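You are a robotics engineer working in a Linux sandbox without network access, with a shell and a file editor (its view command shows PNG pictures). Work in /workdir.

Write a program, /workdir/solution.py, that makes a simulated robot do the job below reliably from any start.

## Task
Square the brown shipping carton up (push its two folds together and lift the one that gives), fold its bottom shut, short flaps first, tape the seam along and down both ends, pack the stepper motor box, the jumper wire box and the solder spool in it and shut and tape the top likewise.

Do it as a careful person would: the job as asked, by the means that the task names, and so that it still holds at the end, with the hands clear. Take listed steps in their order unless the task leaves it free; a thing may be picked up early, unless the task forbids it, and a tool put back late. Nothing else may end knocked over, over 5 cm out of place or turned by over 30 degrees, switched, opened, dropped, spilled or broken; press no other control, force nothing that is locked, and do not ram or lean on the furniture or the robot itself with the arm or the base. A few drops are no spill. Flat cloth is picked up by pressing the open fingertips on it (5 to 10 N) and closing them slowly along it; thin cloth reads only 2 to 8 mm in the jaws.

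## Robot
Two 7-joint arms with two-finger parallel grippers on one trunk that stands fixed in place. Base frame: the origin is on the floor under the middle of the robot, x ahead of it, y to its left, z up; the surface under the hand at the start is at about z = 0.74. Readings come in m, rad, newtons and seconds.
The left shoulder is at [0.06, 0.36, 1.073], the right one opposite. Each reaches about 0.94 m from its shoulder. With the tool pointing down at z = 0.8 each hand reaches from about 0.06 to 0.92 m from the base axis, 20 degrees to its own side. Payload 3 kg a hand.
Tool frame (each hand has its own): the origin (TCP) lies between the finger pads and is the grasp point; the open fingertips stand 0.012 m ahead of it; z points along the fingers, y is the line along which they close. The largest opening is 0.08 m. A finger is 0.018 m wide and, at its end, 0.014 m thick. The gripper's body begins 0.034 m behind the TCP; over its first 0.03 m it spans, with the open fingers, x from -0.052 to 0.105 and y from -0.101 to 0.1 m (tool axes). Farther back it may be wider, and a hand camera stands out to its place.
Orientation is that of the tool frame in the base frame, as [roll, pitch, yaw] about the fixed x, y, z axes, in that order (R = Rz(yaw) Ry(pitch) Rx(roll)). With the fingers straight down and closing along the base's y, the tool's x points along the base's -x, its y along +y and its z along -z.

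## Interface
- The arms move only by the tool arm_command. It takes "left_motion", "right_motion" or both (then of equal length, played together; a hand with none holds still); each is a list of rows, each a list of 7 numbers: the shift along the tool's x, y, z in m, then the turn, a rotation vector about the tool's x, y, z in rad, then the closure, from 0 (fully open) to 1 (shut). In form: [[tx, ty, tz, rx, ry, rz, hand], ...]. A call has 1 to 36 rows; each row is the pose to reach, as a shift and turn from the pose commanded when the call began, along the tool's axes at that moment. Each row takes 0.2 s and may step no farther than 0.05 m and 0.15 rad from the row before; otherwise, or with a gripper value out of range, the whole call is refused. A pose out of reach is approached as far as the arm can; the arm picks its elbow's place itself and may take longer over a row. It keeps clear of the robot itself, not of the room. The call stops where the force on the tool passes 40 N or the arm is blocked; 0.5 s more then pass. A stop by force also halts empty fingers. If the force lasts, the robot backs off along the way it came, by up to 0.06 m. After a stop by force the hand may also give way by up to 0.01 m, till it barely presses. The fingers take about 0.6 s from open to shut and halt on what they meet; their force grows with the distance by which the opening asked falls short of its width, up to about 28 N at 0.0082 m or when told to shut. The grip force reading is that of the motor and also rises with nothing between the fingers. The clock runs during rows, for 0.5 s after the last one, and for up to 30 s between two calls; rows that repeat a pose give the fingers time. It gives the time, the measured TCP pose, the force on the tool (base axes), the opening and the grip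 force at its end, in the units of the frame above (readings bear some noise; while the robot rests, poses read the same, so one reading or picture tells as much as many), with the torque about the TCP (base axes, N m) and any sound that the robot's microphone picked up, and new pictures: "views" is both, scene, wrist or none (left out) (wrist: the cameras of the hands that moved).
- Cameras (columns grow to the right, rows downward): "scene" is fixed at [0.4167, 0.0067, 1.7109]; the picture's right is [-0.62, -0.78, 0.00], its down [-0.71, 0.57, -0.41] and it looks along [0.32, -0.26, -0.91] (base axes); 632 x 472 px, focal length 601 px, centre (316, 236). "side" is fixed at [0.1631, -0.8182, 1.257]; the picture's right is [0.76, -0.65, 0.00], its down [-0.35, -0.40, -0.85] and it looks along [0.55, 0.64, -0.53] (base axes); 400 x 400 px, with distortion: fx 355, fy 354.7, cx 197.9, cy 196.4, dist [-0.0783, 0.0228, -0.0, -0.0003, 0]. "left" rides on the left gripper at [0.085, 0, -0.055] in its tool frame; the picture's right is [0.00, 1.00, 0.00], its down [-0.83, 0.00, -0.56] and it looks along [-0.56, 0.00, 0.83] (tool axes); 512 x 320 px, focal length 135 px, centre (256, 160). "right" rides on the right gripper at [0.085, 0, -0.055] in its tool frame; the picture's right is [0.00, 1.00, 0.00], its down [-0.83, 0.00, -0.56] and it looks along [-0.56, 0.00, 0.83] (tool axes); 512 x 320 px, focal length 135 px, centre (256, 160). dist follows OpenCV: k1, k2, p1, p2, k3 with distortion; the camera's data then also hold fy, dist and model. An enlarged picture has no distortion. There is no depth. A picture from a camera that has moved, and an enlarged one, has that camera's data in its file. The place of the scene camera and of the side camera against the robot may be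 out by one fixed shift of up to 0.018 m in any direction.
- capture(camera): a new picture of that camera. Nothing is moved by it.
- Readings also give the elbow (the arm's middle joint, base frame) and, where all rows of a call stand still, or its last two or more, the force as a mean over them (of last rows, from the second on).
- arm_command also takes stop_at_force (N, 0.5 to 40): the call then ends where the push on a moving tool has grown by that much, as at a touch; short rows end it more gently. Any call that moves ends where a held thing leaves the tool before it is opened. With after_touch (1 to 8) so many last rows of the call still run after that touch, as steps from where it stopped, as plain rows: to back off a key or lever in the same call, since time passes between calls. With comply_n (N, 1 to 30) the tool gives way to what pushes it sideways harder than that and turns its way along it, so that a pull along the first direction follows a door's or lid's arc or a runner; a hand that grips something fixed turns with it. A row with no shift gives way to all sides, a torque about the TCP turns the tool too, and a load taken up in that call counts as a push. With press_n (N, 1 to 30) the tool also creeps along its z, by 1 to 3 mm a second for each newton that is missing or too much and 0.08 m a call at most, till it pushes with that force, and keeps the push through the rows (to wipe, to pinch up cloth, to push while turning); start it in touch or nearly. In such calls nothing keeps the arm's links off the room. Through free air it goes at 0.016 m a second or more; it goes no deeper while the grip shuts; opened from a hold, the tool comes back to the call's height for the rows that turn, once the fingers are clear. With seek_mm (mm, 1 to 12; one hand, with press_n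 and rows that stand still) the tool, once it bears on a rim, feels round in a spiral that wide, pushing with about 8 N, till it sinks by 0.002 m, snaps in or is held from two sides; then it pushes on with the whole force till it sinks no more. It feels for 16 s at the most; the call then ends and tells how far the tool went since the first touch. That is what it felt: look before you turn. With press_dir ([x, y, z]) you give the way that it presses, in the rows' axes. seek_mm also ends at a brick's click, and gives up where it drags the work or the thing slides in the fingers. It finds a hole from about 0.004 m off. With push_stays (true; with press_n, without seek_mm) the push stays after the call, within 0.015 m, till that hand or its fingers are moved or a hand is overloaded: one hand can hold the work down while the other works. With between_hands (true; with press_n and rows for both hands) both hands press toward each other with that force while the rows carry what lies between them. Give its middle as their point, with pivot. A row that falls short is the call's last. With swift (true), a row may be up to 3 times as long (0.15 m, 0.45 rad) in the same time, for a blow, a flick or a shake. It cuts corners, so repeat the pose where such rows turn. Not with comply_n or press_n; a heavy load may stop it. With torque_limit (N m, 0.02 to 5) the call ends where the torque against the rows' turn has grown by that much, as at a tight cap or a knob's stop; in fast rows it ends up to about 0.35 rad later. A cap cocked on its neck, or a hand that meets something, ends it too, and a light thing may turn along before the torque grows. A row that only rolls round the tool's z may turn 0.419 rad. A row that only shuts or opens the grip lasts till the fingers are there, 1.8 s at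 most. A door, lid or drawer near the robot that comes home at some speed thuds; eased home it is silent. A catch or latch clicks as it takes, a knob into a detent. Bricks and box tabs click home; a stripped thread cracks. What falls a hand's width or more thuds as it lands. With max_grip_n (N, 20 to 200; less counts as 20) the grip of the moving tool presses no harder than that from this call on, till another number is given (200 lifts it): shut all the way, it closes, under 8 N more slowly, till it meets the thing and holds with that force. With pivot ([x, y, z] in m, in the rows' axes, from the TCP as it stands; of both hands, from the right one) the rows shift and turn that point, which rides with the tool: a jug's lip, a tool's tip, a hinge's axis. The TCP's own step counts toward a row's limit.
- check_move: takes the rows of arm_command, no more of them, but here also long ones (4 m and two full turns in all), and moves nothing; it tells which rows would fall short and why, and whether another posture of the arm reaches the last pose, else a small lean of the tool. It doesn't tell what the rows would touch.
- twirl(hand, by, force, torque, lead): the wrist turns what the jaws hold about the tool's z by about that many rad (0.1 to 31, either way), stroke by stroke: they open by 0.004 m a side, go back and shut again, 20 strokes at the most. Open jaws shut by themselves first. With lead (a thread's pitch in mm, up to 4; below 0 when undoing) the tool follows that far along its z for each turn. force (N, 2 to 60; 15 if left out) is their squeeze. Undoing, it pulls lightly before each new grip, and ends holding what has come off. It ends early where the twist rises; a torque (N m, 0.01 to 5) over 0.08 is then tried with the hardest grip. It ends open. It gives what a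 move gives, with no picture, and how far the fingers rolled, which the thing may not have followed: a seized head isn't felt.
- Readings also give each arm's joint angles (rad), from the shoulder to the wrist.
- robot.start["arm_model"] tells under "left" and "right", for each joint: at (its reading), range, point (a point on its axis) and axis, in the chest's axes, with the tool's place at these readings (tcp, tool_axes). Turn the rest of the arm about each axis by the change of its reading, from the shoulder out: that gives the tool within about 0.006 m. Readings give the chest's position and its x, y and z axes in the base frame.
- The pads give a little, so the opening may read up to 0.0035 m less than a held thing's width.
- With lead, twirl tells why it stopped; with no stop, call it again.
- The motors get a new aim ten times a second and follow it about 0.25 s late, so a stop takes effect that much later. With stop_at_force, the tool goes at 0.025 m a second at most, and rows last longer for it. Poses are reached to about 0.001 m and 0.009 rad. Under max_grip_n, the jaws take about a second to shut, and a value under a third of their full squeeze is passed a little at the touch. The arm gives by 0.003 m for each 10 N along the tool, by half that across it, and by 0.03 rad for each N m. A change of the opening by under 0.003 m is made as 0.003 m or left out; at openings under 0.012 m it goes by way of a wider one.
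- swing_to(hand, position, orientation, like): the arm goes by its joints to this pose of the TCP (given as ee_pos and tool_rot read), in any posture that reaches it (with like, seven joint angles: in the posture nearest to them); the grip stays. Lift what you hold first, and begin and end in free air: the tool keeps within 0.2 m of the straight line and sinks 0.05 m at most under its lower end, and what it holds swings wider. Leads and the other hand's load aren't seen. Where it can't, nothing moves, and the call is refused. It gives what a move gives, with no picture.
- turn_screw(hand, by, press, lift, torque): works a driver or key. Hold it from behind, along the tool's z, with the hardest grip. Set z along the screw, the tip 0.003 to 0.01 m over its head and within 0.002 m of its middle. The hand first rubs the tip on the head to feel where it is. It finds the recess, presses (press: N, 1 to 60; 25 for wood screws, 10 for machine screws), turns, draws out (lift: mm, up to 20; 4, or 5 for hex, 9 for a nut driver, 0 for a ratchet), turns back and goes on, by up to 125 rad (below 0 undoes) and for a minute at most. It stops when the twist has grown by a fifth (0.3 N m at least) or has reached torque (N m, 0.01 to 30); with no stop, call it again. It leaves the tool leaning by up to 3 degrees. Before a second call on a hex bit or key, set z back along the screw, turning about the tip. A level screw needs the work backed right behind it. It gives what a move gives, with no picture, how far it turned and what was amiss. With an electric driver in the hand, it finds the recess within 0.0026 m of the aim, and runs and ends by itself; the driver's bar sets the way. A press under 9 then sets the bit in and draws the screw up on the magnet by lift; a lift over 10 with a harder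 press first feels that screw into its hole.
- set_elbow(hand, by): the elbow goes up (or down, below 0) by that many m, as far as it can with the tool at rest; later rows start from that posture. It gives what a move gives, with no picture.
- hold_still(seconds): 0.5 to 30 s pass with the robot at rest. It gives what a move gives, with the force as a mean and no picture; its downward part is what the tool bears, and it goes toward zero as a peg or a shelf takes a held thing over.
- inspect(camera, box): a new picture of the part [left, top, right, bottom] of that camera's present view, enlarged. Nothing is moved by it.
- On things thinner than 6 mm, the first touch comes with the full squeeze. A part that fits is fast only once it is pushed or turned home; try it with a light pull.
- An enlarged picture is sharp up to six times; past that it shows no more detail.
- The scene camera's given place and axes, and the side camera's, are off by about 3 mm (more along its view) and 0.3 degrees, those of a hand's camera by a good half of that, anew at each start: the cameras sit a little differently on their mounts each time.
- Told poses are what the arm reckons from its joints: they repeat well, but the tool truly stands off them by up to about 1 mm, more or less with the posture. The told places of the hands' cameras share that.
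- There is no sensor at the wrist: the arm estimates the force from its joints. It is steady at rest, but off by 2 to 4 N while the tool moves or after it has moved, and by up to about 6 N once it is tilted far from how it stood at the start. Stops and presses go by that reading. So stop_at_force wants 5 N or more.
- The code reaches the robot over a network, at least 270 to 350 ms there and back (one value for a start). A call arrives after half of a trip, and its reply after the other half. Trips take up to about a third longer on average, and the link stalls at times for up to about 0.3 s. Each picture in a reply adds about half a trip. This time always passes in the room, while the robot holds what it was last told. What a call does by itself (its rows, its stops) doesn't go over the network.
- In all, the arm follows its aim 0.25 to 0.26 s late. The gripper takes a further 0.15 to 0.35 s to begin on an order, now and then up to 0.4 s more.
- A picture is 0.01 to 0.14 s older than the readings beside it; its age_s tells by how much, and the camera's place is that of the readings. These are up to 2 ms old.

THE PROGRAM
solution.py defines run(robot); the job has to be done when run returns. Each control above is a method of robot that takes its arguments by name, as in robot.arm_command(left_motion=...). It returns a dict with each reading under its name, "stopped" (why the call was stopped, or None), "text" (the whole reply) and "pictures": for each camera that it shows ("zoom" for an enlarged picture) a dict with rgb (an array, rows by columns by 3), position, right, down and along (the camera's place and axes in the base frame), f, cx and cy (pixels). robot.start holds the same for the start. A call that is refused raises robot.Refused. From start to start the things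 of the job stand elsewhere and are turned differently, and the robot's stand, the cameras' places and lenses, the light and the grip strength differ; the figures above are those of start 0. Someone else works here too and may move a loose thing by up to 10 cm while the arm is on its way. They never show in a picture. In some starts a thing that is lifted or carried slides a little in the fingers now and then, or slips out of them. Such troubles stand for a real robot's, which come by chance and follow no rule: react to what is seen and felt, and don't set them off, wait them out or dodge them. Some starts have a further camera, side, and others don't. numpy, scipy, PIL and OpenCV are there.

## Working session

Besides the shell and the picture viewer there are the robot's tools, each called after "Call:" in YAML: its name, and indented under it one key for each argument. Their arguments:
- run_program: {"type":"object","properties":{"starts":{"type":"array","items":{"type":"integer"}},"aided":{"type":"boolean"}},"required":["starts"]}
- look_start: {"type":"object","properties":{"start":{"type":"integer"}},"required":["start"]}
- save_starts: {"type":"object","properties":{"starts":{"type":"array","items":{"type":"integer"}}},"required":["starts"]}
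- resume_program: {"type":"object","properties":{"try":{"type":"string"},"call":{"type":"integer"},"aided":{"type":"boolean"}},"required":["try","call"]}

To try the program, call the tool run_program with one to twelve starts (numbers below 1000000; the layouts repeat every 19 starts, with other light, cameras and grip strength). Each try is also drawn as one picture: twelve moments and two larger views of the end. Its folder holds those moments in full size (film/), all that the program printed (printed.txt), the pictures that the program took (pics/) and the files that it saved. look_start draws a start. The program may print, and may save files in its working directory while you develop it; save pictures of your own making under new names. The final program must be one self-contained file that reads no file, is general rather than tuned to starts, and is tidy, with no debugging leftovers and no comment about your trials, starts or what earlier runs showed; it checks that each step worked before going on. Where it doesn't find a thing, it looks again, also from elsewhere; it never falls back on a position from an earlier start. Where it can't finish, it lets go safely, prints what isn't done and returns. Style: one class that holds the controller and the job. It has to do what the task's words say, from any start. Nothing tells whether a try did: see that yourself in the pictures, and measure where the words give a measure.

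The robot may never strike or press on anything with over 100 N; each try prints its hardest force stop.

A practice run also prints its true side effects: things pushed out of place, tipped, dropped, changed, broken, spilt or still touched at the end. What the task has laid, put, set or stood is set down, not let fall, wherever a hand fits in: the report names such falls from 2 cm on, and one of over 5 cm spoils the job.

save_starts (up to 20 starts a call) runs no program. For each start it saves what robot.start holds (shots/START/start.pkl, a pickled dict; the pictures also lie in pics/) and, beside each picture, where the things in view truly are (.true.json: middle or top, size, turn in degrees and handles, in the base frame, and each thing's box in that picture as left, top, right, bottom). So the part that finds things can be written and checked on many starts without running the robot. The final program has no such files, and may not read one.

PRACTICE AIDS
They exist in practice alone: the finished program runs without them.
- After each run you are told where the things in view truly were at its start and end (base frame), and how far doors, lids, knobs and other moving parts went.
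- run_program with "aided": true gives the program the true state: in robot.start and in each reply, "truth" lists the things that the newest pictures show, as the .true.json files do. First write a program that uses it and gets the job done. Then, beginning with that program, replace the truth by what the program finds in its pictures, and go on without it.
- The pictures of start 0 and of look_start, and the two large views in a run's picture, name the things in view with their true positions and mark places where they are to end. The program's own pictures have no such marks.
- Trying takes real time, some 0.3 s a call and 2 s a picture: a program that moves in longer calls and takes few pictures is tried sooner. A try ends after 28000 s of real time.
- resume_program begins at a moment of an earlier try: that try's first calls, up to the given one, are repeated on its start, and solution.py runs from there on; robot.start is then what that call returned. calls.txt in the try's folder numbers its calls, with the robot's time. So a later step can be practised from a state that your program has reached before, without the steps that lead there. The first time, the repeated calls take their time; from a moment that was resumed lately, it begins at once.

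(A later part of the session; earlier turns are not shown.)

```bash
cd /workdir; wc -l src/*; cat src/0_head.py src/1_sight.py
```

```text
  167 src/0_head.py
  151 src/1_sight.py
  128 src/2_control.py
  159 src/3_vision.py
  244 src/4_steps.py
  165 src/5_items.py
  174 src/6_job.py
    4 src/7_run.txt
 1192 total
"""Square up a flat shipping carton, tape its bottom, pack three things in it and tape its top."""
from contextlib import suppress
from functools import partial
from itertools import product

import cv2
import numpy as np
from scipy.optimize import minimize
from scipy.spatial.transform import Rotation

X, Y, Z = np.eye(3)
TABLE = 0.74
SIDES = {'left': 1, 'right': -1}
CAMERAS = ('scene', *SIDES)

# The carton, measured between the middles of its walls (m).
LENGTH, WIDTH, HEIGHT, FLAP, CARD = 0.223, 0.153, 0.101, 0.075, 0.003
FLAT_LENGTH, FLAT_WIDTH = 0.37, 0.25
RIM_BOTTOM_UP, RIM_UPRIGHT = TABLE + 0.177, TABLE + 0.103      # height of the long flaps' creases
SPREAD = -55.0                                                  # their angle when they have been bent outwards

# The tape gun lying on its side: origin in the handle's middle, x towards the roller.
GUN_GRIP = np.array([0.055, 0.0, 0.0])
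GUN_ROLL = np.array([0.125, 0.029, 0.0])
GUN_ROLLER = np.array([0.235, -0.0305, 0.0])
GUN_WAY = np.array([0.5, -0.52, 0.96])                          # where the hand has room to turn it
GUN_HEIGHT, ROLLER_RADIUS = 0.029, 0.012
FAR_TAIL, NEAR_TAIL = 0.047, 0.039                              # the roller's ways on the end walls, which stop short of their middles

# The things to pack: size along the jaws, between them and upwards; the turn that leaves them alike.
JUMPER, SPOOL, STEPPER = 'jumper wire box', 'solder spool', 'stepper motor box'
GUN, FLAT, ON_END = 'tape gun', 'flat carton', 'carton on its end'
SIZES = {JUMPER: (0.105, 0.048, 0.030), SPOOL: (0.054, 0.054, 0.030), STEPPER: (0.050, 0.056, 0.048)}
SYMMETRY = {JUMPER: 180, SPOOL: 15, STEPPER: 90}
SURE = {JUMPER: 0.7, SPOOL: 0.45, STEPPER: 0.62, GUN: 0.7}         # the likeness from which a thing counts as seen
# They are stacked in the carton's middle, the only part that a hand can reach down into:
# place across the carton, height of what they stand on, lean of the hand.
STACK = {JUMPER: (0.008, 0.0035, 25), SPOOL: (0.034, 0.0335, 27), STEPPER: (-0.027, 0.0335, 4)}
GRIP_DEPTH, CARRY_HEIGHT, LEANS = 0.006, TABLE + 0.245, (25, 15, 0, 35)
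PARKING = {JUMPER: (0.78, 0.2), SPOOL: (0.68, 0.205), STEPPER: (0.74, 0.06)}

# The hand, and where both arms work well together.
TIP, FINGER_WIDTH, FINGER_THICKNESS, OPENING = 0.012, 0.018, 0.014, 0.08
HAND = np.array([(0, side * y, z, radius) for side in (1, -1) for y, z, radius in (     # as balls, in its own axes
    (0.047, 0.004, 0.01), (0.053, -0.016, 0.013), (0.088, -0.048, 0.015),
    (0.075, -0.062, 0.029), (0.045, -0.062, 0.029), (0.015, -0.062, 0.029))]
    + [(-0.038, 0, -0.06, 0.016), (0.087, 0.02, -0.055, 0.022), (0.087, -0.02, -0.055, 0.022)]
    + [(0, 0, z, 0.05) for z in (-0.12, -0.16, -0.2, -0.24)])
SHOULDER, ARM, WRIST, WRIST_OFFSET = np.array([0.06, 0.36, 1.073]), 0.719, 0.207, 0.088
CAMERA_PITCH = 34.0
STIFFNESS = 2700.0                                              # N per m that the arm gives
TURNING_PLACE, FLAT_PLACE = np.array([0.55, -0.15, TABLE]), np.array([0.555, -0.085, TABLE])
STATION, STATION_YAW = np.array([0.58, -0.04, TABLE]), 22.0
OPEN_CARTON = STATION, STATION_YAW, (0.23, 0.28, 0.175)
BACKDROP_X, BACKDROP_Y = 0.8, 0.15                              # the instruction card leans beyond this corner
HOME = {'left': np.array([0.45, 0.25, 1.08]), 'right': np.array([0.45, -0.33, 1.08])}
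LOOKOUTS = {'left': [(0.45, 0.25, 1.08), (0.62, 0.1, 1.1), (0.33, 0.36, 1.12)],
            'right': [(0.45, -0.33, 1.08), (0.5, -0.56, 1.05), (0.33, -0.42, 1.12)]}
POSTURE = {'left': [-0.1, -0.45, -0.1, 2.5, 0.0, 1.1, -0.2], 'right': [0.0, -0.5, 0.05, 2.5, 0.0, 1.1, 0.05]}


def unit(vector):
    return np.asarray(vector, float) / np.linalg.norm(vector)


def rot(axis, degrees):
    return cv2.Rodrigues(unit(axis) * np.radians(degrees))[0]


def sin(degrees):
    return np.sin(np.radians(degrees))


def cos(degrees):
    return np.cos(np.radians(degrees))


def wrap(degrees, period=360.0):
    """The same angle, within half a period of zero."""
    return (degrees + period / 2) % period - period / 2


def frame(z, x):
    """The tool's axes with the fingers along z and the camera towards x."""
    z = unit(z)
    x = unit(x - z * np.dot(x, z))
    return np.column_stack([x, np.cross(z, x), z])


def down(yaw, lean=0.0):
    """Fingers down; at yaw 0 the camera is on the robot's side. A lean raises the camera."""
    return rot(Z, yaw) @ frame(-Z, -X) @ rot(Y, lean)


def touching(point, normal, axes, closure):
    """Where the TCP is when the foremost fingertip corner touches a face at this point."""
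    half = OPENING * (1 - closure) / 2 + FINGER_THICKNESS
    x, y = -(axes.T @ normal)[:2]
    corner = [FINGER_WIDTH / 2 * np.clip(x / 0.1, -1, 1), half * np.clip(y / 0.1, -1, 1), TIP]
    return point - axes @ corner


def hand_yaw(hand, yaw):
    """The same yaw, counted within the range over which this wrist turns."""
    middle = -70 * SIDES[hand]
    return middle + wrap(yaw - middle)


def distance(points, box):
    """From points to a box that stands on the table: (place, yaw, (length, width, height))."""
    place, yaw, size = box
    outside = abs((points - place) @ rot(Z, yaw)) - np.array(size) * [0.5, 0.5, 1]
    return np.linalg.norm(np.maximum(outside, 0), axis=-1) + np.minimum(outside.max(axis=-1), 0)


def outline(name, places, yaw):
    """Points on the footprint of a thing at each of these places."""
    points = np.array(list(product((-0.5, 0, 0.5), (-0.5, 0, 0.5), [0]))) * SIZES[name]
    return places[..., None, :] + (points if name == SPOOL else points @ rot(Z, -yaw))


def grip_height(name):
    return Z * (SIZES[name][2] - GRIP_DEPTH)


def hand_clearance(tcp, axes, boxes):
    balls = np.asarray(tcp)[..., None, :] + HAND[:, :3] @ axes.T
    return np.min([distance(balls, box) - HAND[:, 3] for box in boxes], axis=(0, -1))


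def ease(hand, tcp, yaw, lean, boxes, caution=1.0):
    """How much room and reach an arm has to spare in a pose, up to a comfortable amount; negative if none."""
    axes, shoulder = down(yaw, lean), SHOULDER * [1, SIDES[hand], 1]
    wrist = tcp - axes[:, 2] * WRIST
    inward = (shoulder - wrist) @ axes[:, :2] @ axes[:, :2].T
    wrist = wrist + inward * WRIST_OFFSET / np.linalg.norm(inward, axis=-1, keepdims=True)
    forearm = np.min([distance(wrist + (shoulder + Z * 0.1 - wrist) * part, box) for box in boxes for part in (0, 0.1, 0.2)], axis=0)
    balls = tcp[..., None, :] + HAND[:, :3] @ axes.T
    depth = np.where(balls[..., 1] - HAND[:, 3] < BACKDROP_Y, balls[..., 0] + HAND[:, 3] - (balls[..., 2] - TABLE) / 2, 0)
    free_to = np.maximum(BACKDROP_X, np.where(tcp[..., 1] < BACKDROP_Y + 0.02, tcp[..., 0] + 0.045, 0))
    winding = np.full_like(free_to, min((150 - abs(wrap(yaw + 70 * SIDES[hand]))) / 1000, 0.025))
    return np.minimum.reduce([ARM - np.linalg.norm(wrist - shoulder, axis=-1) - 0.008, forearm - 0.06, winding,
                              2 * hand_clearance(tcp, axes, boxes) - 0.004, (free_to - depth.max(axis=-1)) * caution])


def flat_path(centre, angle):
    """The flat carton's poses on its way into place: drawn clear, turned, then pushed in."""
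    turn = wrap(90 - angle)
    if abs(turn) < 8 and np.linalg.norm(centre - FLAT_PLACE) < 0.03:
        return [(centre, angle), (FLAT_PLACE, angle + turn)]
    turned = [(TURNING_PLACE, angle + np.clip(turn, -80, 80) * part) for part in np.linspace(0, 1, 13)]
    return ([(place, angle) for place in np.linspace(centre, TURNING_PLACE, 4)[:-1]] + turned
            + [(FLAT_PLACE, angle + turn)] * int(abs(turn) <= 80))


def gun_pose(centre, yaw, rim, along, height, tilt, aside=0.0, slant=0.0):
    """The hand's pose that brings the hanging gun's roller to a point, given from the middle of the carton's top."""
    held = rot(Z, yaw) @ np.column_stack([-Z, X, -Y]) @ rot(Z, tilt)
    roller = centre + rot(Z, yaw) @ np.array([along, aside, rim - TABLE + CARD / 2 + height])
    return roller + held @ (GUN_GRIP - GUN_ROLLER), held @ down(0) @ rot(Y, -slant)


def paced(speed, *pairs):
    """Waypoints of both hands, to be reached at this speed."""
    return [[(*pose, None, None)[:3] + (speed,) for pose in pair] for pair in pairs]


def block(xs, ys, zs):
    return np.array(list(product(xs, ys, zs)), float)


def disc(x, y, z, radius):
    return np.array([(x + radius * cos(angle), y + radius * sin(angle), z) for angle in range(0, 360, 15)])


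def placed(layers, x, y, yaw, height=0.0):
    """A model is a list of layers, each a colour and the convex parts that show it. This puts one on the table."""
    axes = rot(Z, yaw)
    return [(colour, [part @ axes.T + (x, y, TABLE + height) for part in parts]) for colour, parts in layers]


LOOKS = {
    JUMPER: [('dark green', [block((-0.0525, 0.0525), (-0.024, 0.024), (0, 0.03))]),
             ('mint', [block((-0.0525, -0.0265), (-0.024, 0.024), [0.03])])],
    SPOOL: [('blue', [np.r_[disc(0, 0, 0.03, 0.027)[[k - 1, k]], disc(0, 0, 0.03, 0.02)[[k - 1, k]]] for k in range(24)]),
            ('pale', [disc(0, 0, 0.03, 0.0195)])],
    STEPPER: [('mint', [block((-0.025, -0.012), (-0.028, 0.028), [0.048])]),
              ('pale', [block((-0.025, 0.025), (-0.028, 0.028), [0.048])])],
    FLAT: [('brown', [block((-FLAT_LENGTH / 2, FLAT_LENGTH / 2), (-FLAT_WIDTH / 2, FLAT_WIDTH / 2), (0.002, 0.009))])],
    ON_END: [('brown', [block((-0.126, 0.053), (-0.078, 0.078), (0, 0.226))])],
    GUN: [('red', [block((-0.06, 0.066), (-0.0115, 0.0115), (0.012, 0.044))]), ('red', [disc(0.128, 0.027, 0.055, 0.037)])]}

# From close by the things lie in the hand's shadow, where only their hues tell.
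HUES = {name: [(colour, LOOKS[name][0][1])] for name, colour in ((JUMPER, 'dark green'), (SPOOL, 'blue'), (STEPPER, 'green'))}


def first_steps(name):
    return (0.015, 0.015, 6) if name == FLAT else (0.006, 0.006, 8 * (name != SPOOL))


def lying_carton(x, y, yaw, wall):
    """The carton on its long side, its short walls raised by this angle; x, y are the middle of that side."""
    section = [(end * LENGTH / 2 - up * WIDTH * cos(wall), up * (CARD + WIDTH * abs(sin(wall))))
               for end, up in product((-1, 1), (0, 1))]
    return placed([('brown', [np.array([(u, side * FLAT_WIDTH / 2, z) for u, z in section for side in (-1, 1)])])], x, y, yaw)


def standing_carton(rim, x, y, yaw, skew, short, long):
    """The carton with its upper flaps turned in by these angles."""
    half = np.array([LENGTH, WIDTH]) / 2
    parts = [block((-half[0], half[0]), (-half[1], half[1]), [0])] * (rim == RIM_UPRIGHT)
    for side, (axis, angle, hinge) in product((-1, 1), ((0, short, rim - CARD), (1, long, rim))):
        faces, width = half[axis] + np.array([-CARD, CARD]) / 2, half[1 - axis] + CARD / 2
        wall = block(side * faces, (-width, width), (0, hinge - TABLE))
        flap = np.array([(side * (face - reach * sin(angle)), end * (width - CARD), hinge - TABLE + reach * cos(angle))
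                         for face, reach, end in product(faces, (0, FLAP), (-1, 1))])
        parts += [part[:, [axis, 1 - axis, 2]] for part in (wall, flap)]
    return placed([('brown', [part + np.outer(part[:, 1] * sin(skew), X) for part in parts])], x, y, yaw)


def project(camera, points):
    offset = points - camera['position']
    depth = np.maximum(offset @ camera['along'], 0.005)[..., None]
    return offset @ np.transpose([camera['right'], camera['down']]) / depth * camera['f'] + (camera['cx'], camera['cy'])


def back_project(camera, pixel, height):
    ray = np.array([(pixel[0] - camera['cx']) / camera['f'], (pixel[1] - camera['cy']) / camera['f'], 1])
    ray = ray @ np.array([camera['right'], camera['down'], camera['along']])
    return camera['position'] + ray * (height - camera['position'][2]) / ray[2]


def silhouette(view, parts):
    mask = np.zeros(view['rgb'].shape[:2], np.uint8)
    for part in parts:
        corners = np.clip(project(view, part) - 0.5, -9000, 9000) * 16
        cv2.fillConvexPoly(mask, cv2.convexHull(corners.astype(np.int32)), 1, shift=4)
    return mask


def tints(picture):
    """The logarithms of red to green, of blue to green and of the brightness."""
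    light = np.log(cv2.GaussianBlur(picture['rgb'].astype(np.float32), (0, 0), 0.8) + 4)
    return np.dstack([light[..., 0] - light[..., 1], light[..., 2] - light[..., 1], light.mean(axis=2)])


def colour_cast(picture):
    """The tint in which a camera shows the grey table."""
    points = block(np.arange(0.42, 0.79, 0.01), np.arange(-0.6, 0.24, 0.01), [TABLE])
    pixels = project(picture, points).astype(int)
    pixels = pixels[(pixels >= 0).all(axis=1) & (pixels < picture['rgb'].shape[1::-1]).all(axis=1)]
    samples = tints(picture)[pixels[:, 1], pixels[:, 0]]
    samples = samples[samples[:, 2] > np.median(samples[:, 2]) - 0.8]
    warmth = samples[:, 0] - samples[:, 1]
    return np.median(samples[abs(warmth - np.percentile(warmth, 30)) < 0.08], axis=0) * [1, 1, 0]


def colour_maps(picture, cast, scale):
    """For each colour a map from -1 (not it) to 1; scale is the size of a pixel on the things."""
    red, blue, light = cv2.split(tints(picture) - np.float32(cast))
    coarse = cv2.resize(np.uint8(light * 40), None, fx=scale / 0.006, fy=scale / 0.006, interpolation=cv2.INTER_AREA)
    light -= cv2.resize(cv2.medianBlur(coarse, 27).astype(np.float32) + 0.5, light.shape[::-1]) / 40
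    green, pale = (-red - 0.14) / 0.12, (light - 0.13) / 0.12
    mint = np.minimum(green, (light + 0.3) / 0.25)
    maps = {'brown': np.minimum.reduce([(red - blue - 0.26) / 0.2, (red - 0.02) / 0.1, (0.65 - red) / 0.15]),
            'red': (red + 0.6 * blue - 0.35) / 0.25, 'green': green, 'mint': mint, 'pale': np.maximum(pale, mint),
            'dark green': np.maximum(green, (-light - 0.75) / 0.3), 'blue': (blue - red - 0.25) / 0.2}
    return {colour: cv2.GaussianBlur(np.clip(values, -1, 1), (0, 0), max(0.6, 0.0008 / scale)) for colour, values in maps.items()}


def match(views, layers):
    """The area of the right colour that a model covers in the views, less that of the wrong one."""
    total = 0.0
    for view, (colour, parts) in product(views, layers):
        mask = silhouette(view, parts)
        total += cv2.mean(view[colour], mask)[0] * cv2.countNonZero(mask) * view['scale'] ** 2
    return total


def likeness(views, layers):
    """From 0 to 1, how well a model's layers agree with the patches of their colours, as far as they are in sight."""
    shares = []
    for colour, parts in layers:
        common, union, seen = 0, 1e-6, 0
        for view in views:
            inside = silhouette(view, parts) > 0
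            near = cv2.distanceTransform(np.uint8(~inside), cv2.DIST_L2, 3) < 0.2 * np.sqrt(inside.sum())
            common += np.sum(inside & (view[colour] > 0)) * view['scale'] ** 2
            union += np.sum(inside & (view[colour] < 0) | near & (view[colour] > 0)) * view['scale'] ** 2
            seen = max(seen, np.sum(inside & (view[colour] != 0)) / (np.sum(inside) + 20))
        shares.append(common / union * min(1, seen / 0.35))
    return np.prod(shares) ** (1 / len(shares))


def handle_slant(view, cast):
    """By how much the gun's handle has tipped in the jaws, from where its edges meet; None if by too much to tell."""
    red, middle = colour_maps(view, cast, 0.001)['red'][:175] > 0, int(view['cx'])
    rows = np.flatnonzero(red[:, middle - 8:middle + 8].all(axis=1))
    if len(rows) < 120:
        return None
    planes = []
    for edge in (middle - np.argmin(red[rows, middle::-1], axis=1), middle + np.argmin(red[rows, middle:], axis=1)):
        dx, dy, x, y = cv2.fitLine(np.float32(np.c_[edge, rows]), cv2.DIST_L1, 0, 0.01, 0.01).ravel()
        planes.append(np.cross([dx, dy, 0], [x - view['cx'], y - view['cy'], view['f']]))
    way = np.cross(*planes)
    return np.degrees(np.arctan(way[2] / way[1])) - CAMERA_PITCH


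def fit(views, model, guess, steps):
    """The model's parameters that match the views best, sought from a guess; those with no step stay."""
    guess, steps = np.array(guess, float), np.diag(steps)[np.flatnonzero(steps)]
    for size in (1, 0.3):
        simplex = np.vstack([np.zeros(len(steps)), np.eye(len(steps))]) * size
        guess = guess + minimize(lambda change: -match(views, model(*(guess + change @ steps))), simplex[0], method='Nelder-Mead',
                                 options={'initial_simplex': simplex, 'xatol': 0.03, 'fatol': 1, 'maxfev': 300}).x @ steps
    return guess
```

```bash
cd /workdir; cat src/2_control.py src/3_vision.py
```

```text
class CartonPacker:
    """Controller and job. A waypoint is (position, axes, closure, speed); None or nothing keeps a part."""

    def __init__(self, robot):
        self.robot = robot
        self.reading = robot.start
        self.aim = {hand: self.pose(hand) for hand in SIDES}
        self.closure = {hand: 1 - self.gap(hand) / OPENING for hand in SIDES}
        self.loaded, self.heard = set(), ''
        self.cameras, self.views = {}, []
        self.sought = self.found = self.flat = self.lying = self.carton = self.gun = self.taken = self.brought = self.taped = None
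        self.items, self.flat_lane = {}, []

    # ------------------------------------------------------------------ controller

    def call(self, control, **arguments):
        reply = getattr(self.robot, control)(**arguments)
        if 'left_ee_pos' in reply:
            self.reading = reply
        self.heard += ''.join(line for line in reply['text'].split('\n') if line.startswith('heard'))
        return reply

    def pose(self, hand):
        angles = self.reading[hand + '_tool_rot']
        return np.array(self.reading[hand + '_ee_pos']), Rotation.from_euler('xyz', angles).as_matrix()

    def gap(self, hand):
        return self.reading[hand + '_finger_gap']

    def force(self, hand):
        return np.array(self.reading[hand + '_force'])

    def rows(self, paths, speed, turn):
        """Cuts the hands' paths into rows of equal timing."""
        now = {hand: (*self.aim[hand], self.closure[hand]) for hand in paths}
        rows = {hand: [] for hand in paths}
        for index in range(max(map(len, paths.values()))):
            steps, goals = 1, {}
            for hand, path in paths.items():
                given = (*path[min(index, len(path) - 1)], None, None, None)
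                goal = tuple(old if new is None else new for old, new in zip(now[hand], given))
                twist = Rotation.from_matrix(now[hand][1].T @ goal[1]).as_rotvec()
                length = np.linalg.norm(goal[0] - now[hand][0]) / min(0.2 * (given[3] or speed), 0.049)
                steps = max(steps, int(np.ceil(max(length, np.linalg.norm(twist) / min(0.2 * turn, 0.148)) - 0.001)))
                goals[hand] = goal, twist
            for hand, (goal, twist) in goals.items():
                position, axes, _ = now[hand]
                for part in np.arange(1, steps + 1) / steps:
                    turned = axes @ Rotation.from_rotvec(twist * part).as_matrix()
                    rows[hand].append((position + (goal[0] - position) * part, turned, goal[2]))
                now[hand] = goal
        return rows

    def move(self, left=None, right=None, speed=0.24, turn=0.74, may_stop=False, **options):
        """Moves through waypoints. Tells whether it got there; a stop raises unless may_stop."""
        paths = {hand: path if isinstance(path, list) else [path]
                 for hand, path in (('left', left), ('right', right)) if path is not None}
        rows = self.rows(paths, speed, turn)
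        for first in range(0, max(map(len, rows.values())), 36):
            motions = {}
            for hand in paths:
                origin, base = self.aim[hand]
                motions[hand + '_motion'] = [
                    np.r_[base.T @ (position - origin), Rotation.from_matrix(base.T @ axes).as_rotvec(),
                          np.clip(closure, 0, 1)].tolist() for position, axes, closure in rows[hand][first:first + 36]]
            reply = self.call('arm_command', **motions, **options)
            trouble = reply['stopped'] or ('out of reach' in reply['text'] and 'a pose is out of reach')
            for hand in paths:
                position, axes, self.closure[hand] = rows[hand][first:first + 36][-1]
                self.aim[hand] = self.pose(hand) if trouble else (position, axes)
            if trouble and may_stop:
                return False
            if trouble:
                raise RuntimeError(f'a move was cut short ({trouble})')
        return True

    def move_both(self, pairs, **options):
        return self.move([pair[0] for pair in pairs], [pair[1] for pair in pairs], **options)

    def move_hand(self, hand, path, **options):
        return self.move(**{hand: path}, **options)

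    def shifted(self, hand, shift):
        return (self.aim[hand][0] + shift,)

    def seize(self, hand, force):
        self.move_hand(hand, [(None, None, 1)] * 2, max_grip_n=force)
        self.loaded.add(hand)

    def release(self, hand, closure):
        self.loaded.discard(hand)
        self.move_hand(hand, [(None, None, closure)] * 2)

    def holds(self, hand):
        return hand in self.loaded and self.gap(hand) > 0.012

    def carry(self, hand, path):
        """Moves a hand that holds a thing. Tells whether it got there with it."""
        return self.holds(hand) and self.move_hand(hand, path, may_stop=True) and self.holds(hand)

    def swing(self, hand, position, axes, like):
        angles = Rotation.from_matrix(axes).as_euler('xyz')
        reply = self.call('swing_to', hand=hand, position=position.tolist(), orientation=angles.tolist(), like=like)
        self.aim[hand] = self.pose(hand) if reply['stopped'] else (position, axes)
        if reply['stopped']:
            raise RuntimeError(f'a swing was cut short ({reply["stopped"]})')

    def go_home(self, *hands):
        """Takes hands that are in free air back beside the work, in the arms' usual posture."""
        hands = [hand for hand in hands or SIDES if np.linalg.norm(self.aim[hand][0] - HOME[hand]) > 0.005]
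        if hands:
            self.move(**{hand: ((self.aim[hand][0] + HOME[hand]) / 2 * (X + Y) + max(self.aim[hand][0][2], 1.03) * Z, None, 0)
                         for hand in hands})
        for hand in hands:
            self.swing(hand, HOME[hand], down(0), POSTURE[hand])

    def yaw(self, hand):
        closing = self.aim[hand][1] @ Y
        return hand_yaw(hand, np.degrees(np.arctan2(-closing[0], closing[1])))

    def turning(self, hand, position, yaw, lean=0.0, first_lean=0.0, start=None):
        """Waypoints to a pose with the fingers down, turning the way that the wrist allows."""
        start, first, last = self.aim[hand][0] if start is None else start, self.yaw(hand), hand_yaw(hand, yaw)
        parts = np.linspace(0, 1, 2 + int(abs(last - first) / 60))[1:]
        return [(start + (position - start) * part, down(first + (last - first) * part, first_lean + (lean - first_lean) * part))
                for part in parts]

    # ------------------------------------------------------------------ looking

    def learn_cameras(self):
        """Notes each camera's colour cast and how it sits on its hand."""
        for name in CAMERAS:
            picture = self.call('capture', camera=name)['pictures'][name]
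            self.cameras[name] = {key: picture[key] for key in ('position', 'right', 'down', 'along', 'f', 'cx', 'cy')}
            self.cameras[name].update(shift=np.zeros(3), cast=colour_cast(picture), size=picture['rgb'].shape[1::-1],
                                      pose=self.pose(name) if name in SIDES else None)

    def camera(self, name):
        camera = self.cameras[name]
        if name not in SIDES:
            return dict(camera, position=camera['position'] + camera['shift'])
        (then, first), (now, axes) = camera['pose'], self.pose(name)
        turn = axes @ first.T
        return dict(camera, position=now + turn @ (camera['position'] - then),
                    **{key: turn @ camera[key] for key in ('right', 'down', 'along')})

    def robot_parts(self, camera):
        """The parts of the robot that can hide things from this camera."""
        parts = []
        for hand, side in SIDES.items():
            (tcp, axes), half = self.pose(hand), self.gap(hand) / 2
            tool = [np.r_[block((-0.011, 0.011), (way * (half - 0.001), way * (half + 0.016)), [0.013]),
                          block((-0.014, 0.014), (way * (half - 0.001), way * (half + 0.03)), [-0.036])] for way in (1, -1)]
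            tool.append(block((-0.05, 0.026), (-0.104, 0.104), (-0.1, -0.034)))
            if hand != camera:
                tool += [block((0.03, 0.108), (-0.045, 0.045), (-0.08, -0.03)), block((-0.055, 0.055), (-0.055, 0.055), (-0.3, -0.1))]
                joints = tcp - axes[:, 2] * WRIST, self.reading[hand + '_elbow'], SHOULDER * [1, side, 1]
                bulks = [block(*[(-size, size)] * 3) + joint for size, joint in zip((0.07, 0.07, 0.065), joints)]
                bulks.append(block((-0.12, 0.12), (-0.12, 0.12), (-0.05, 0.05)) + joints[0] + unit(joints[1] - joints[0]) * 0.09)
                parts += [np.vstack([bulks[0], bulks[1], bulks[3]]), np.vstack(bulks[1:3])]
            parts += [tcp + part @ axes.T for part in tool]
        eye = self.camera(camera)
        return [part for part in parts if ((part - eye['position']) @ eye['along']).max() > 0.03]

    def view(self, name, screens=(), around=None):
        """A new picture with its colour maps, blank where the robot or the screens hide things; enlarged round given points."""
        camera = self.camera(name)
        if around is None:
            picture, middle = self.call('capture', camera=name)['pictures'][name], STATION
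        else:
            pixels, middle = np.clip(project(camera, around), 0, camera['size']), around.mean(axis=0)
            box = np.r_[pixels.min(axis=0), pixels.max(axis=0)].astype(int)
            if min(box[2:] - box[:2]) < 12:
                return None
            picture = self.call('inspect', camera=name, box=box.tolist())['pictures']['zoom']
        picture = dict(picture, position=picture['position'] + camera['shift'])
        scale = np.clip((middle - camera['position']) @ camera['along'], 0.08, None) / picture['f']
        free = 1 - silhouette(picture, [*self.robot_parts(name), *screens])
        maps = {colour: values * free for colour, values in colour_maps(picture, camera['cast'], scale).items()}
        return dict(picture, scale=scale, free=free, **maps)

    def measure(self, model, guesses, steps, cameras, screens=()):
        """Fits a model that is near one of the guesses to enlarged pictures. Gives its parameters and their likeness."""
        guesses = np.atleast_2d(guesses)
        points = np.vstack([part for guess in guesses for _, parts in model(*guess) for part in parts])
        around = np.vstack([points + corner for corner in block((-0.04, 0.04), (-0.04, 0.04), [0])])
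        views = self.views = [view for view in (self.view(name, screens, around) for name in cameras) if view]
        found = max((fit(views, model, guess, steps) for guess in guesses), key=lambda found: match(views, model(*found)))
        return found, likeness(views, model(*found))

    def search(self, model, rest, steps, camera, screens):
        """Seeks a model all over the table in one camera's picture. Gives its parameters and their likeness."""
        view = self.view(camera, screens)
        colour, parts = model(*STATION[:2], 0, *rest)[0]
        area = cv2.countNonZero(silhouette(view, parts))
        _, _, stats, centres = cv2.connectedComponentsWithStats(np.uint8(view[colour] > 0))
        best = (None, 0)
        for centre in centres[1:][(stats[1:, 4] > area / 8) & (stats[1:, 4] < area * 8)]:
            guesses = []
            for yaw in range(0, 360, 20):
                parts = model(0, 0, yaw, *rest)[0][1]
                for anchor in (parts[0].mean(axis=0), parts[-1].mean(axis=0), np.vstack(parts).mean(axis=0)):
                    guesses.append((*(back_project(view, centre + 0.5, anchor[2]) - anchor)[:2], yaw, *rest))
            guess = max(guesses, key=lambda guess: match([view], model(*guess)))
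            if 0.3 < guess[0] < 1.05 and -0.95 < guess[1] < 0.33:
                found = fit([view], model, guess, steps)
                best = max(best, (found, likeness([view], model(*found))), key=lambda result: result[1])
        return best

    def locate(self, what, model, rest, steps, cameras, guesses=None, screens=()):
        """A model's parameters, measured near the guesses, else sought all over the table and from other places too."""
        self.sought, enough = model, SURE.get(what, 0.8)
        if guesses is not None:
            self.found, sure = self.measure(model, guesses, steps, cameras, screens)
            if sure > enough:
                return self.found
        hands = [name for name in cameras if name in SIDES]
        for places in zip(*(LOOKOUTS[hand] for hand in hands)):
            self.go_home(*hands)
            self.move(**{hand: (np.array(place),) for hand, place in zip(hands, places)})
            for camera in ('scene', *hands):
                rough, sure = self.search(model, rest, steps, camera, screens)
                if sure > enough:
                    self.found, sure = self.measure(model, rough, steps, cameras, screens)
                    if sure > enough:
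                        return self.found
        raise LookupError(f'the {what} is not to be seen')

    def find(self, name, cameras, near=None, screens=()):
        """The (place, yaw) of a thing that lies on the table."""
        x, y, yaw = self.locate(name, partial(placed, LOOKS[name]), (), first_steps(name), cameras,
                                near and (*near[0][:2], near[1]), screens)
        return np.array([x, y, TABLE]), yaw

    def find_flat(self, near=None):
        """The flat carton's centre and the way from its raised fold to the other, told by the slots between its flaps."""
        def slot(angle):
            points = block(np.arange(0.02, 0.05, 0.001), np.r_[-0.115:-0.06:0.005, 0.065:0.12:0.005], [0.008])
            depth = 0
            for view in self.views:
                pixels = np.float32(project(view, centre + points @ rot(Z, -angle)) - 0.5).reshape(30, -1, 2)
                in_sight = cv2.remap(view['free'], pixels, None, cv2.INTER_NEAREST).all(axis=0)
                if in_sight.sum() > 4:
                    profile = np.median(cv2.remap(tints(view)[..., 2], pixels, None, cv2.INTER_LINEAR)[:, in_sight], axis=1)
                    depth += min(np.median(profile[:6]), np.median(profile[-6:])) - profile.min()
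            return depth

        centre, yaw = self.find(FLAT, tuple(SIDES), near)
        return centre, 90 + wrap(max((yaw, yaw + 180), key=slot) - 90)

    def align_scene_camera(self, centre, angle):
        """Corrects the scene camera's place by the flat carton, as the hands' cameras have measured it."""
        found, sure = self.measure(partial(placed, LOOKS[FLAT]), (*centre[:2], angle), first_steps(FLAT), ['scene'])
        shift = self.cameras['scene']['shift'] + np.r_[centre[:2] - found[:2], 0]
        if sure > 0.8 and np.linalg.norm(shift) < 0.03:
            self.cameras['scene']['shift'] = shift

    def find_lying(self):
        """Measures the carton on its side. Gives the middle of that side, its angle and that of the short walls."""
        x, y, angle, wall = self.lying = self.locate('carton', lying_carton, (80,), (0.01, 0.01, 4, 10), CAMERAS, self.lying)
        if abs(wrap(angle - 90)) > 90:
            angle, wall = angle + 180, 180 - wall
        return np.array([x, y, TABLE]), 90 + wrap(angle - 90), wall

    def find_standing(self, rim, *flaps):
        """Measures the standing carton, whose flaps should be at one of these (short, long) angles.

        Gives its centre, its yaw, its skew and the two angles.
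        """
        guesses = [(*self.carton[0][:2], self.carton[1], 0, *angles) for angles in flaps]
        x, y, yaw, *angles = self.locate('carton', partial(standing_carton, rim), guesses[0][3:],
                                         (0.008, 0.008, 4, 4, 15, 15), CAMERAS, guesses)
        self.carton = np.array([x, y, TABLE]), self.carton[1] + wrap(yaw - self.carton[1], 180)
        return *self.carton, *angles

    def expect(self, name, place, yaw):
        self.sought, self.found = partial(placed, HUES.get(name, LOOKS[name])), np.r_[place[:2], yaw]

    def confirm(self, cameras=CAMERAS):
        """With hands about to touch the thing that was found last, makes sure that it is still there."""
        steps = np.r_[0.006, 0.006, np.zeros(len(self.found) - 2)]
        found, sure = self.measure(self.sought, self.found, steps, cameras)
        better = sure - likeness(self.views, self.sought(*self.found))
        if sure < 0.5 or np.linalg.norm(found - self.found) > 0.01 and better > 0.03:
            raise RuntimeError('the thing has been moved')
```

```bash
cd /workdir; cat src/4_steps.py
```

```text
    # ------------------------------------------------------------------ the flat carton

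    def drag_flat(self, centre, goal):
        """Slides the flat carton to the goal under the right hand's open fingertips."""
        press, end = centre + Z * 0.019, goal + Z * 0.019
        self.move(right=(press + Z * 0.15, down(0), 0))
        self.confirm()
        self.move(right=[(press + Z * 0.04,), (press + Z * 0.012, None, None, 0.07), (press, None, None, 0.015)])
        self.move(right=[(end,), (end + Z * 0.12,)], speed=0.12)

    def turn_flat(self, centre, angle):
        """Slides and turns the flat carton along its path under both hands' fingertips."""
        path = flat_path(centre, angle)
        middle = (path[0][1] + path[-1][1]) / 2

        def hands(place, turn, height):
            return [(place + rot(Z, turn - middle) @ Y * side * 0.1 + Z * height, down(turn - middle - side * 90), 0.7)
                    for side in SIDES.values()]

        self.move_both([hands(*path[0], 0.15), hands(*path[0], 0.09)])
        self.confirm()
        self.move_both(paced(0.1, hands(*path[0], 0.031)) + paced(0.015, hands(*path[0], 0.0195)))
        self.move_both([hands(*pose, 0.0195) for pose in path[1:]], speed=0.1)
        self.move_both([hands(*path[-1], 0.15)])

    def square_up(self, centre, angle, risen=0):
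        """Pushes the two folds together, lifts the right one and bends the creases past square.

        centre is that of the carton when flat, risen the angle by which its short walls stand already.
        """
        u = rot(Z, angle) @ X
        across = np.cross(Z, u)
        fixed = centre + u * FLAT_LENGTH / 2
        crease = fixed - u * 0.22
        upright = frame(-Z, u), frame(-Z, -u)

        def beside(clear, height):
            return [(centre + side * u * (FLAT_LENGTH / 2 + clear) + Z * height, axes, 0.3)
                    for side, axes in zip(SIDES.values(), upright)]

        def hands(wall, push=0.0):
            give = u * push / 2400
            tilt = rot(across, np.interp(wall, [20, 45], [0, 22]))
            room = max(0, 0.019 - 0.068 * cos(wall) / sin(wall)) + max(0, wall - 112) * 0.0012
            stop = fixed + u * (0.018 + room) - give + Z * 0.003 + tilt @ (Z * TIP - u * FINGER_WIDTH / 2)
            lean = rot(across, np.interp(wall, [55, 105], [0, 35]))
            fold = crease - u * (0.15 * cos(wall) + CARD * sin(wall)) + give + Z * (CARD + WIDTH * sin(wall))
            depth = np.interp(wall, [30, 80], [0.005, 0.017])
            return (stop, tilt @ upright[0]), (fold + lean @ (Z * (TIP - depth) - u * FINGER_WIDTH / 2), lean @ upright[1])

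        if risen:
            for clear, height in ((0.04, 0.15), (0.03, 0)):
                self.move_both([[(tcp + side * u * clear + Z * height, axes, 0.3)
                                 for side, (tcp, axes) in zip(SIDES.values(), hands(risen))]])
        else:
            self.move_both([beside(0.025, 0.15), beside(0.025, 0.08)])
            self.confirm()
            self.move_both([beside(0.025, 0.04)] + paced(0.05, beside(0.025, 0.015), beside(0.007, 0.015)))
            self.move_both([hands(2, 28)], speed=0.02)
            self.move_both([hands(wall, 28) for wall in range(3, 12)], speed=0.04)
        self.move_both([hands(wall, max(2, 28 * (12 / wall) ** 1.6)) for wall in range(min(max(12, risen), 60), 61, 2)], speed=0.05)
        self.move_both([hands(wall) for wall in (*range(63, 114, 3), *range(114, 135, 2))], speed=0.08)
        self.call('hold_still', seconds=2)
        self.move(right=[(hands(wall)[1][0] + Z * 0.0006 * (134 - wall),) for wall in range(134, 85, -4)], speed=0.1)
        self.move(left=self.shifted('left', u * 0.04 + Z * 0.2) + (upright[0],),
                  right=self.shifted('right', Z * 0.04 - u * 0.09) + (upright[1],))

    # ------------------------------------------------------------------ turning the carton

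    def roll_over(self, centre, yaw, half, hold, goal, last_yaw, swing, lean):
        """Takes the carton between both hands and rolls it a quarter turn away from the robot.

        half is half its size between the hands, hold the point pressed as seen from its centre,
        goal where that centre is set down and swing the height that it needs on the way.
        """
        def hands(middle, turn, roll, clear):
            axes = rot(Z, turn) @ rot(Y, roll)
            poses = []
            for side in SIDES.values():
                tool = frame(-side * Y * cos(lean) + X * sin(lean), -X)
                tcp = touching(hold + side * Y * (half + clear), side * Y, tool, 0.55)
                poses.append((middle + axes @ tcp, axes @ tool, 0.55))
            return poses

        high = [np.r_[point[:2], TABLE + swing] for point in (centre, goal)]
        self.move_both([hands(centre + Z * 0.1, yaw, 0, 0.07)])
        self.confirm()
        self.move_both([hands(centre, yaw, 0, 0.025)])
        free = self.force('left') - self.force('right')
        self.move_both([hands(centre, yaw, 0, -0.004)], speed=0.04)
        if (self.force('left') - self.force('right') - free) @ rot(Z, yaw) @ Y < 6:
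            raise RuntimeError('the carton is not between the hands')
        self.move_both([hands(high[0], yaw, 0, -0.004)], speed=0.1)
        self.move_both([hands(high[0] + (high[1] - high[0]) * part, yaw + (last_yaw - yaw) * part, 90 * part, -0.004)
                        for part in np.linspace(0, 1, 14)[1:]] + [hands(goal + Z * 0.012, last_yaw, 90, -0.004)], speed=0.15)
        self.move_both([hands(goal, last_yaw, 90, -0.004), hands(goal, last_yaw, 90, 0.006)], speed=0.03)
        self.move_both([hands(goal, last_yaw, 90, 0.04), hands(goal + Z * 0.1, last_yaw, 90, 0.07)])

    def swivel(self, centre, yaw, rim):
        """Lifts the carton by its short flaps, which holds it square, and turns it round to the station."""
        def hands(part, height, closure):
            turn, middle = yaw + (STATION_YAW - yaw) * part, centre + (STATION - centre) * part
            return [(middle + rot(Z, turn) @ (side * (X * LENGTH / 2 - Y * 0.015)) + Z * (rim - TABLE + height),
                     down(turn - side * 90), closure) for side in SIDES.values()]

        self.move(**{hand: self.turning(hand, pose[0], yaw - SIDES[hand] * 90) for hand, pose in zip(SIDES, hands(0, 0.14, 0))})
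        self.confirm()
        self.move_both([hands(0, 0.1, 0.4), hands(0, 0.056, 0.4)], speed=0.12)
        self.move_both([hands(0, 0.056, 1)] * 2, max_grip_n=20)
        self.move_both([hands(part, 0.066, 1) for part in np.linspace(0, 1, 12)], speed=0.1)
        self.move_both([hands(1, 0.056, 1)], speed=0.03)
        self.move_both([hands(1, 0.056, 0.6)] * 4 + [hands(1, 0.14, 0.6)])

    # ------------------------------------------------------------------ flaps

    def fold_short_flaps(self, centre, yaw, rim):
        """Pushes both short flaps in, and so far down that they stay level. The hands stand askew to fit between the long flaps."""
        def hands(inward, height, lean=6):
            poses = []
            for side in SIDES.values():
                tool = rot(Z, yaw) @ rot(Y, side * lean) @ rot(X, -side * 9) @ down(-38 - side * 90)
                tips = np.array([side * (LENGTH / 2 - inward), -side * 0.012, rim - TABLE - CARD + height])
                poses.append((centre + rot(Z, yaw) @ tips - tool @ Z * TIP, tool, 1))
            return poses

        self.move(**{hand: self.turning(hand, pose[0], yaw - 38 - SIDES[hand] * 90, -10) + [pose] * 5
                     for hand, pose in zip(SIDES, hands(-0.04, 0.14))})
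        self.confirm()
        self.move_both([hands(-0.04, 0.05)], speed=0.12)
        self.move_both([hands(-0.02, 0.05), hands(0.01, 0.045), hands(0.036, 0.035), hands(0.039, 0)], speed=0.06)
        self.move_both([hands(0.039, -0.022), hands(0.034, -0.032, 2), hands(0.029, -0.036, -3)], speed=0.03, turn=0.15)
        self.call('hold_still', seconds=5)
        self.move_both([hands(0.039, -0.02), hands(0.036, 0.02), hands(0.02, 0.12)], speed=0.15)

    def on_long_flaps(self, centre, yaw, rim, angle, reach, tool, face, push=0.0, closure=0.0):
        """Both hands on the outer (face 1) or inner (face -1) faces of the long flaps."""
        axes = rot(Z, yaw)
        poses = []
        for side in SIDES.values():
            along = Z * cos(angle) - side * Y * sin(angle)
            normal = face * (side * Y * cos(angle) + Z * sin(angle))
            point = side * Y * WIDTH / 2 + Z * (rim - TABLE) + along * reach + normal * (CARD / 2 - push / STIFFNESS)
            poses.append((centre + axes @ touching(point, normal, tool(side), closure), axes @ tool(side), closure))
        return poses

    def spread_long_flaps(self, centre, yaw, rim):
        """Bends both long flaps outwards, so that a hand fits into the carton."""
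        def hands(angle, reach=0.06, push=0.0):
            return self.on_long_flaps(centre, yaw, rim, angle, reach, lambda side: down(-side * 90, -20), -1, push)

        self.move_both([hands(9, 0.14)])
        self.confirm()
        self.move_both([hands(17, 0.058)])
        self.move_both([hands(angle, 0.056, 5) for angle in range(0, -111, -10)], speed=0.08)
        self.move_both([hands(-70), hands(-35), hands(-25, 0.14)], speed=0.15)

    def fold_long_flaps(self, centre, yaw, rim, first):
        """Pushes both long flaps from the angle first until they lie shut."""
        def hands(angle, push=0.0):
            pitch = np.interp(angle, [60, 90], [60, 55])
            reach = np.interp(angle, [0, 30, 60, 90], [0.06, 0.055, 0.045, 0.04])
            return self.on_long_flaps(centre, yaw, rim, angle, reach, lambda side: down(side * 90, pitch), 1, push)

        self.move_both([[(p + Z * 0.1, axes, closure) for p, axes, closure in hands(first, -130)]])
        self.confirm()
        self.move_both([hands(first, -70)])
        self.move_both([hands(angle, 3) for angle in np.linspace(first, 30, 10)], speed=0.07)
        self.move_both([hands(angle, 8) for angle in range(40, 91, 10)], speed=0.06)
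        self.move_both([hands(90, -130), [(p + Z * 0.1,) for p, _, _ in hands(10, -130)]], speed=0.15)

    def hold_flaps_shut(self, centre, yaw, rim):
        """The left hand presses both long flaps shut at the carton's near end."""
        axes = down(yaw, -8)
        tcp = touching(centre + rot(Z, yaw) @ X * -0.09 + Z * (rim - TABLE + CARD / 2), Z, axes, 0)
        self.move(left=(tcp + Z * 0.11, axes, 0))
        self.confirm()
        self.move(left=(tcp + Z * 0.055,))
        self.move(left=[(tcp + Z * height, None, closure) for height, closure in (
            (0.042, 0.15), (0.032, 0.3), (0.02, 0.4), (-0.005, 0.45))], speed=0.035)

    # ------------------------------------------------------------------ tape

    def take_gun(self, place, yaw):
        """Grips the gun's handle and lifts it. Tells whether it is still in the hand."""
        grip = place + rot(Z, yaw) @ GUN_GRIP + Z * GUN_HEIGHT
        self.move(right=[(grip + Z * 0.03, down(yaw), 0.2), (grip, None, None, 0.06)])
        self.seize('right', 200)
        return self.carry('right', [(grip + Z * 0.02, None, None, 0.05), (grip + Z * 0.09, None, None, 0.12), (GUN_WAY,)])

    def put_gun_back(self):
        place, yaw = self.gun
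        grip = place + rot(Z, yaw) @ GUN_GRIP + Z * GUN_HEIGHT
        if self.carry('right', [(GUN_WAY, down(yaw)), (grip + Z * 0.09,)]):
            self.carry('right', [(grip + Z * 0.015, None, None, 0.06), (grip, None, None, 0.025)])
        self.release('right', 0.2)
        self.move(right=self.shifted('right', Z * 0.12))

    def run_tape(self, centre, yaw, rim, slant):
        """Rolls tape up the far wall, along the seam and down the near wall, and cuts it there.

        Tells whether it was heard to run all the way in one piece.
        """
        axes = rot(Z, yaw)
        top = centre + Z * (rim - TABLE + CARD / 2)
        end, radius, sag = (LENGTH + CARD) / 2, ROLLER_RADIUS, 0.0

        def gun(along, height, tilt, aside=0.0):
            return gun_pose(centre, yaw, rim, along, height + sag, tilt, aside, slant)

        def roll(*poses, speed=0.03):
            self.heard = ''
            self.move(right=[gun(*pose) for pose in poses], speed=speed)
            return self.heard

        self.move(right=[gun(end + 0.035, 0.03, 0), gun(end + 0.03, -FAR_TAIL, 0)])
        weight = self.force('right')[2]
        for out in (0.002, -0.001, -0.004):
            if 'rip' in roll((end + out, -FAR_TAIL, 0), (end + out, -0.03, 3)):
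                break
            roll((end + 0.025, -0.03, 3), (end + 0.025, -FAR_TAIL, 0), speed=0.06)
        else:
            raise RuntimeError('the tape does not take hold')
        sounds = [roll((end + out, -0.015, 6), (end + 0.002, 0.004, 14), (end, radius, 18),
                       (end - 0.022, radius, 20), (end - 0.022, radius - 0.002, 20))]
        sag = np.clip((self.force('right')[2] - weight - 7) / STIFFNESS, -0.003, 0.004)
        self.move(right=gun(end - 0.022, radius - 0.002, 20), speed=0.02)
        steady = axes @ down(-90, -35)
        edge = touching(top + axes @ np.array([0.02, WIDTH / 2 - 0.015, 0]), Z, steady, 0)
        self.move(left=[self.shifted('left', Z * 0.04 - axes @ X * 0.02), (top + axes @ np.array([-0.1, 0.14, 0.08]),),
                        (edge + axes @ Y * 0.06 + Z * 0.05, steady, 0), (edge + Z * 0.012,)])
        self.move(left=(edge - Z * 0.006,), speed=0.03)
        sounds.append(roll((0.03, 0.008, 28), (0.04 - end, 0.007, 42), (-end, 0.007, 58), speed=0.07))
        sounds.append(roll(*((-end - out, height, 58) for out, height in (
            (0.008, 0.006), (0.016, 0.001), (0.016, -0.004), (0.003, -0.011), (0.002, -0.028)))))
        roll((-end - 0.002, -NEAR_TAIL, 58))
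        for out, tilt in ((0.006, 38), (0.004, 30), (0.002, 22)):
            self.heard = ''
            self.move(right=gun(-end - out, -NEAR_TAIL, tilt), turn=0.3)
            if 'snap' in self.heard:
                break
        self.move(right=[gun(-end - 0.04, -NEAR_TAIL, tilt) + (None, 0.06), gun(-end - 0.04, 0.03, 30), gun(0, 0.05, 0, -0.25)])
        self.move(left=[(edge + Z * 0.02,), (edge + axes @ Y * 0.06 + Z * 0.1,)])
        return all('rip' in sound and 'snap' not in sound for sound in sounds)
```

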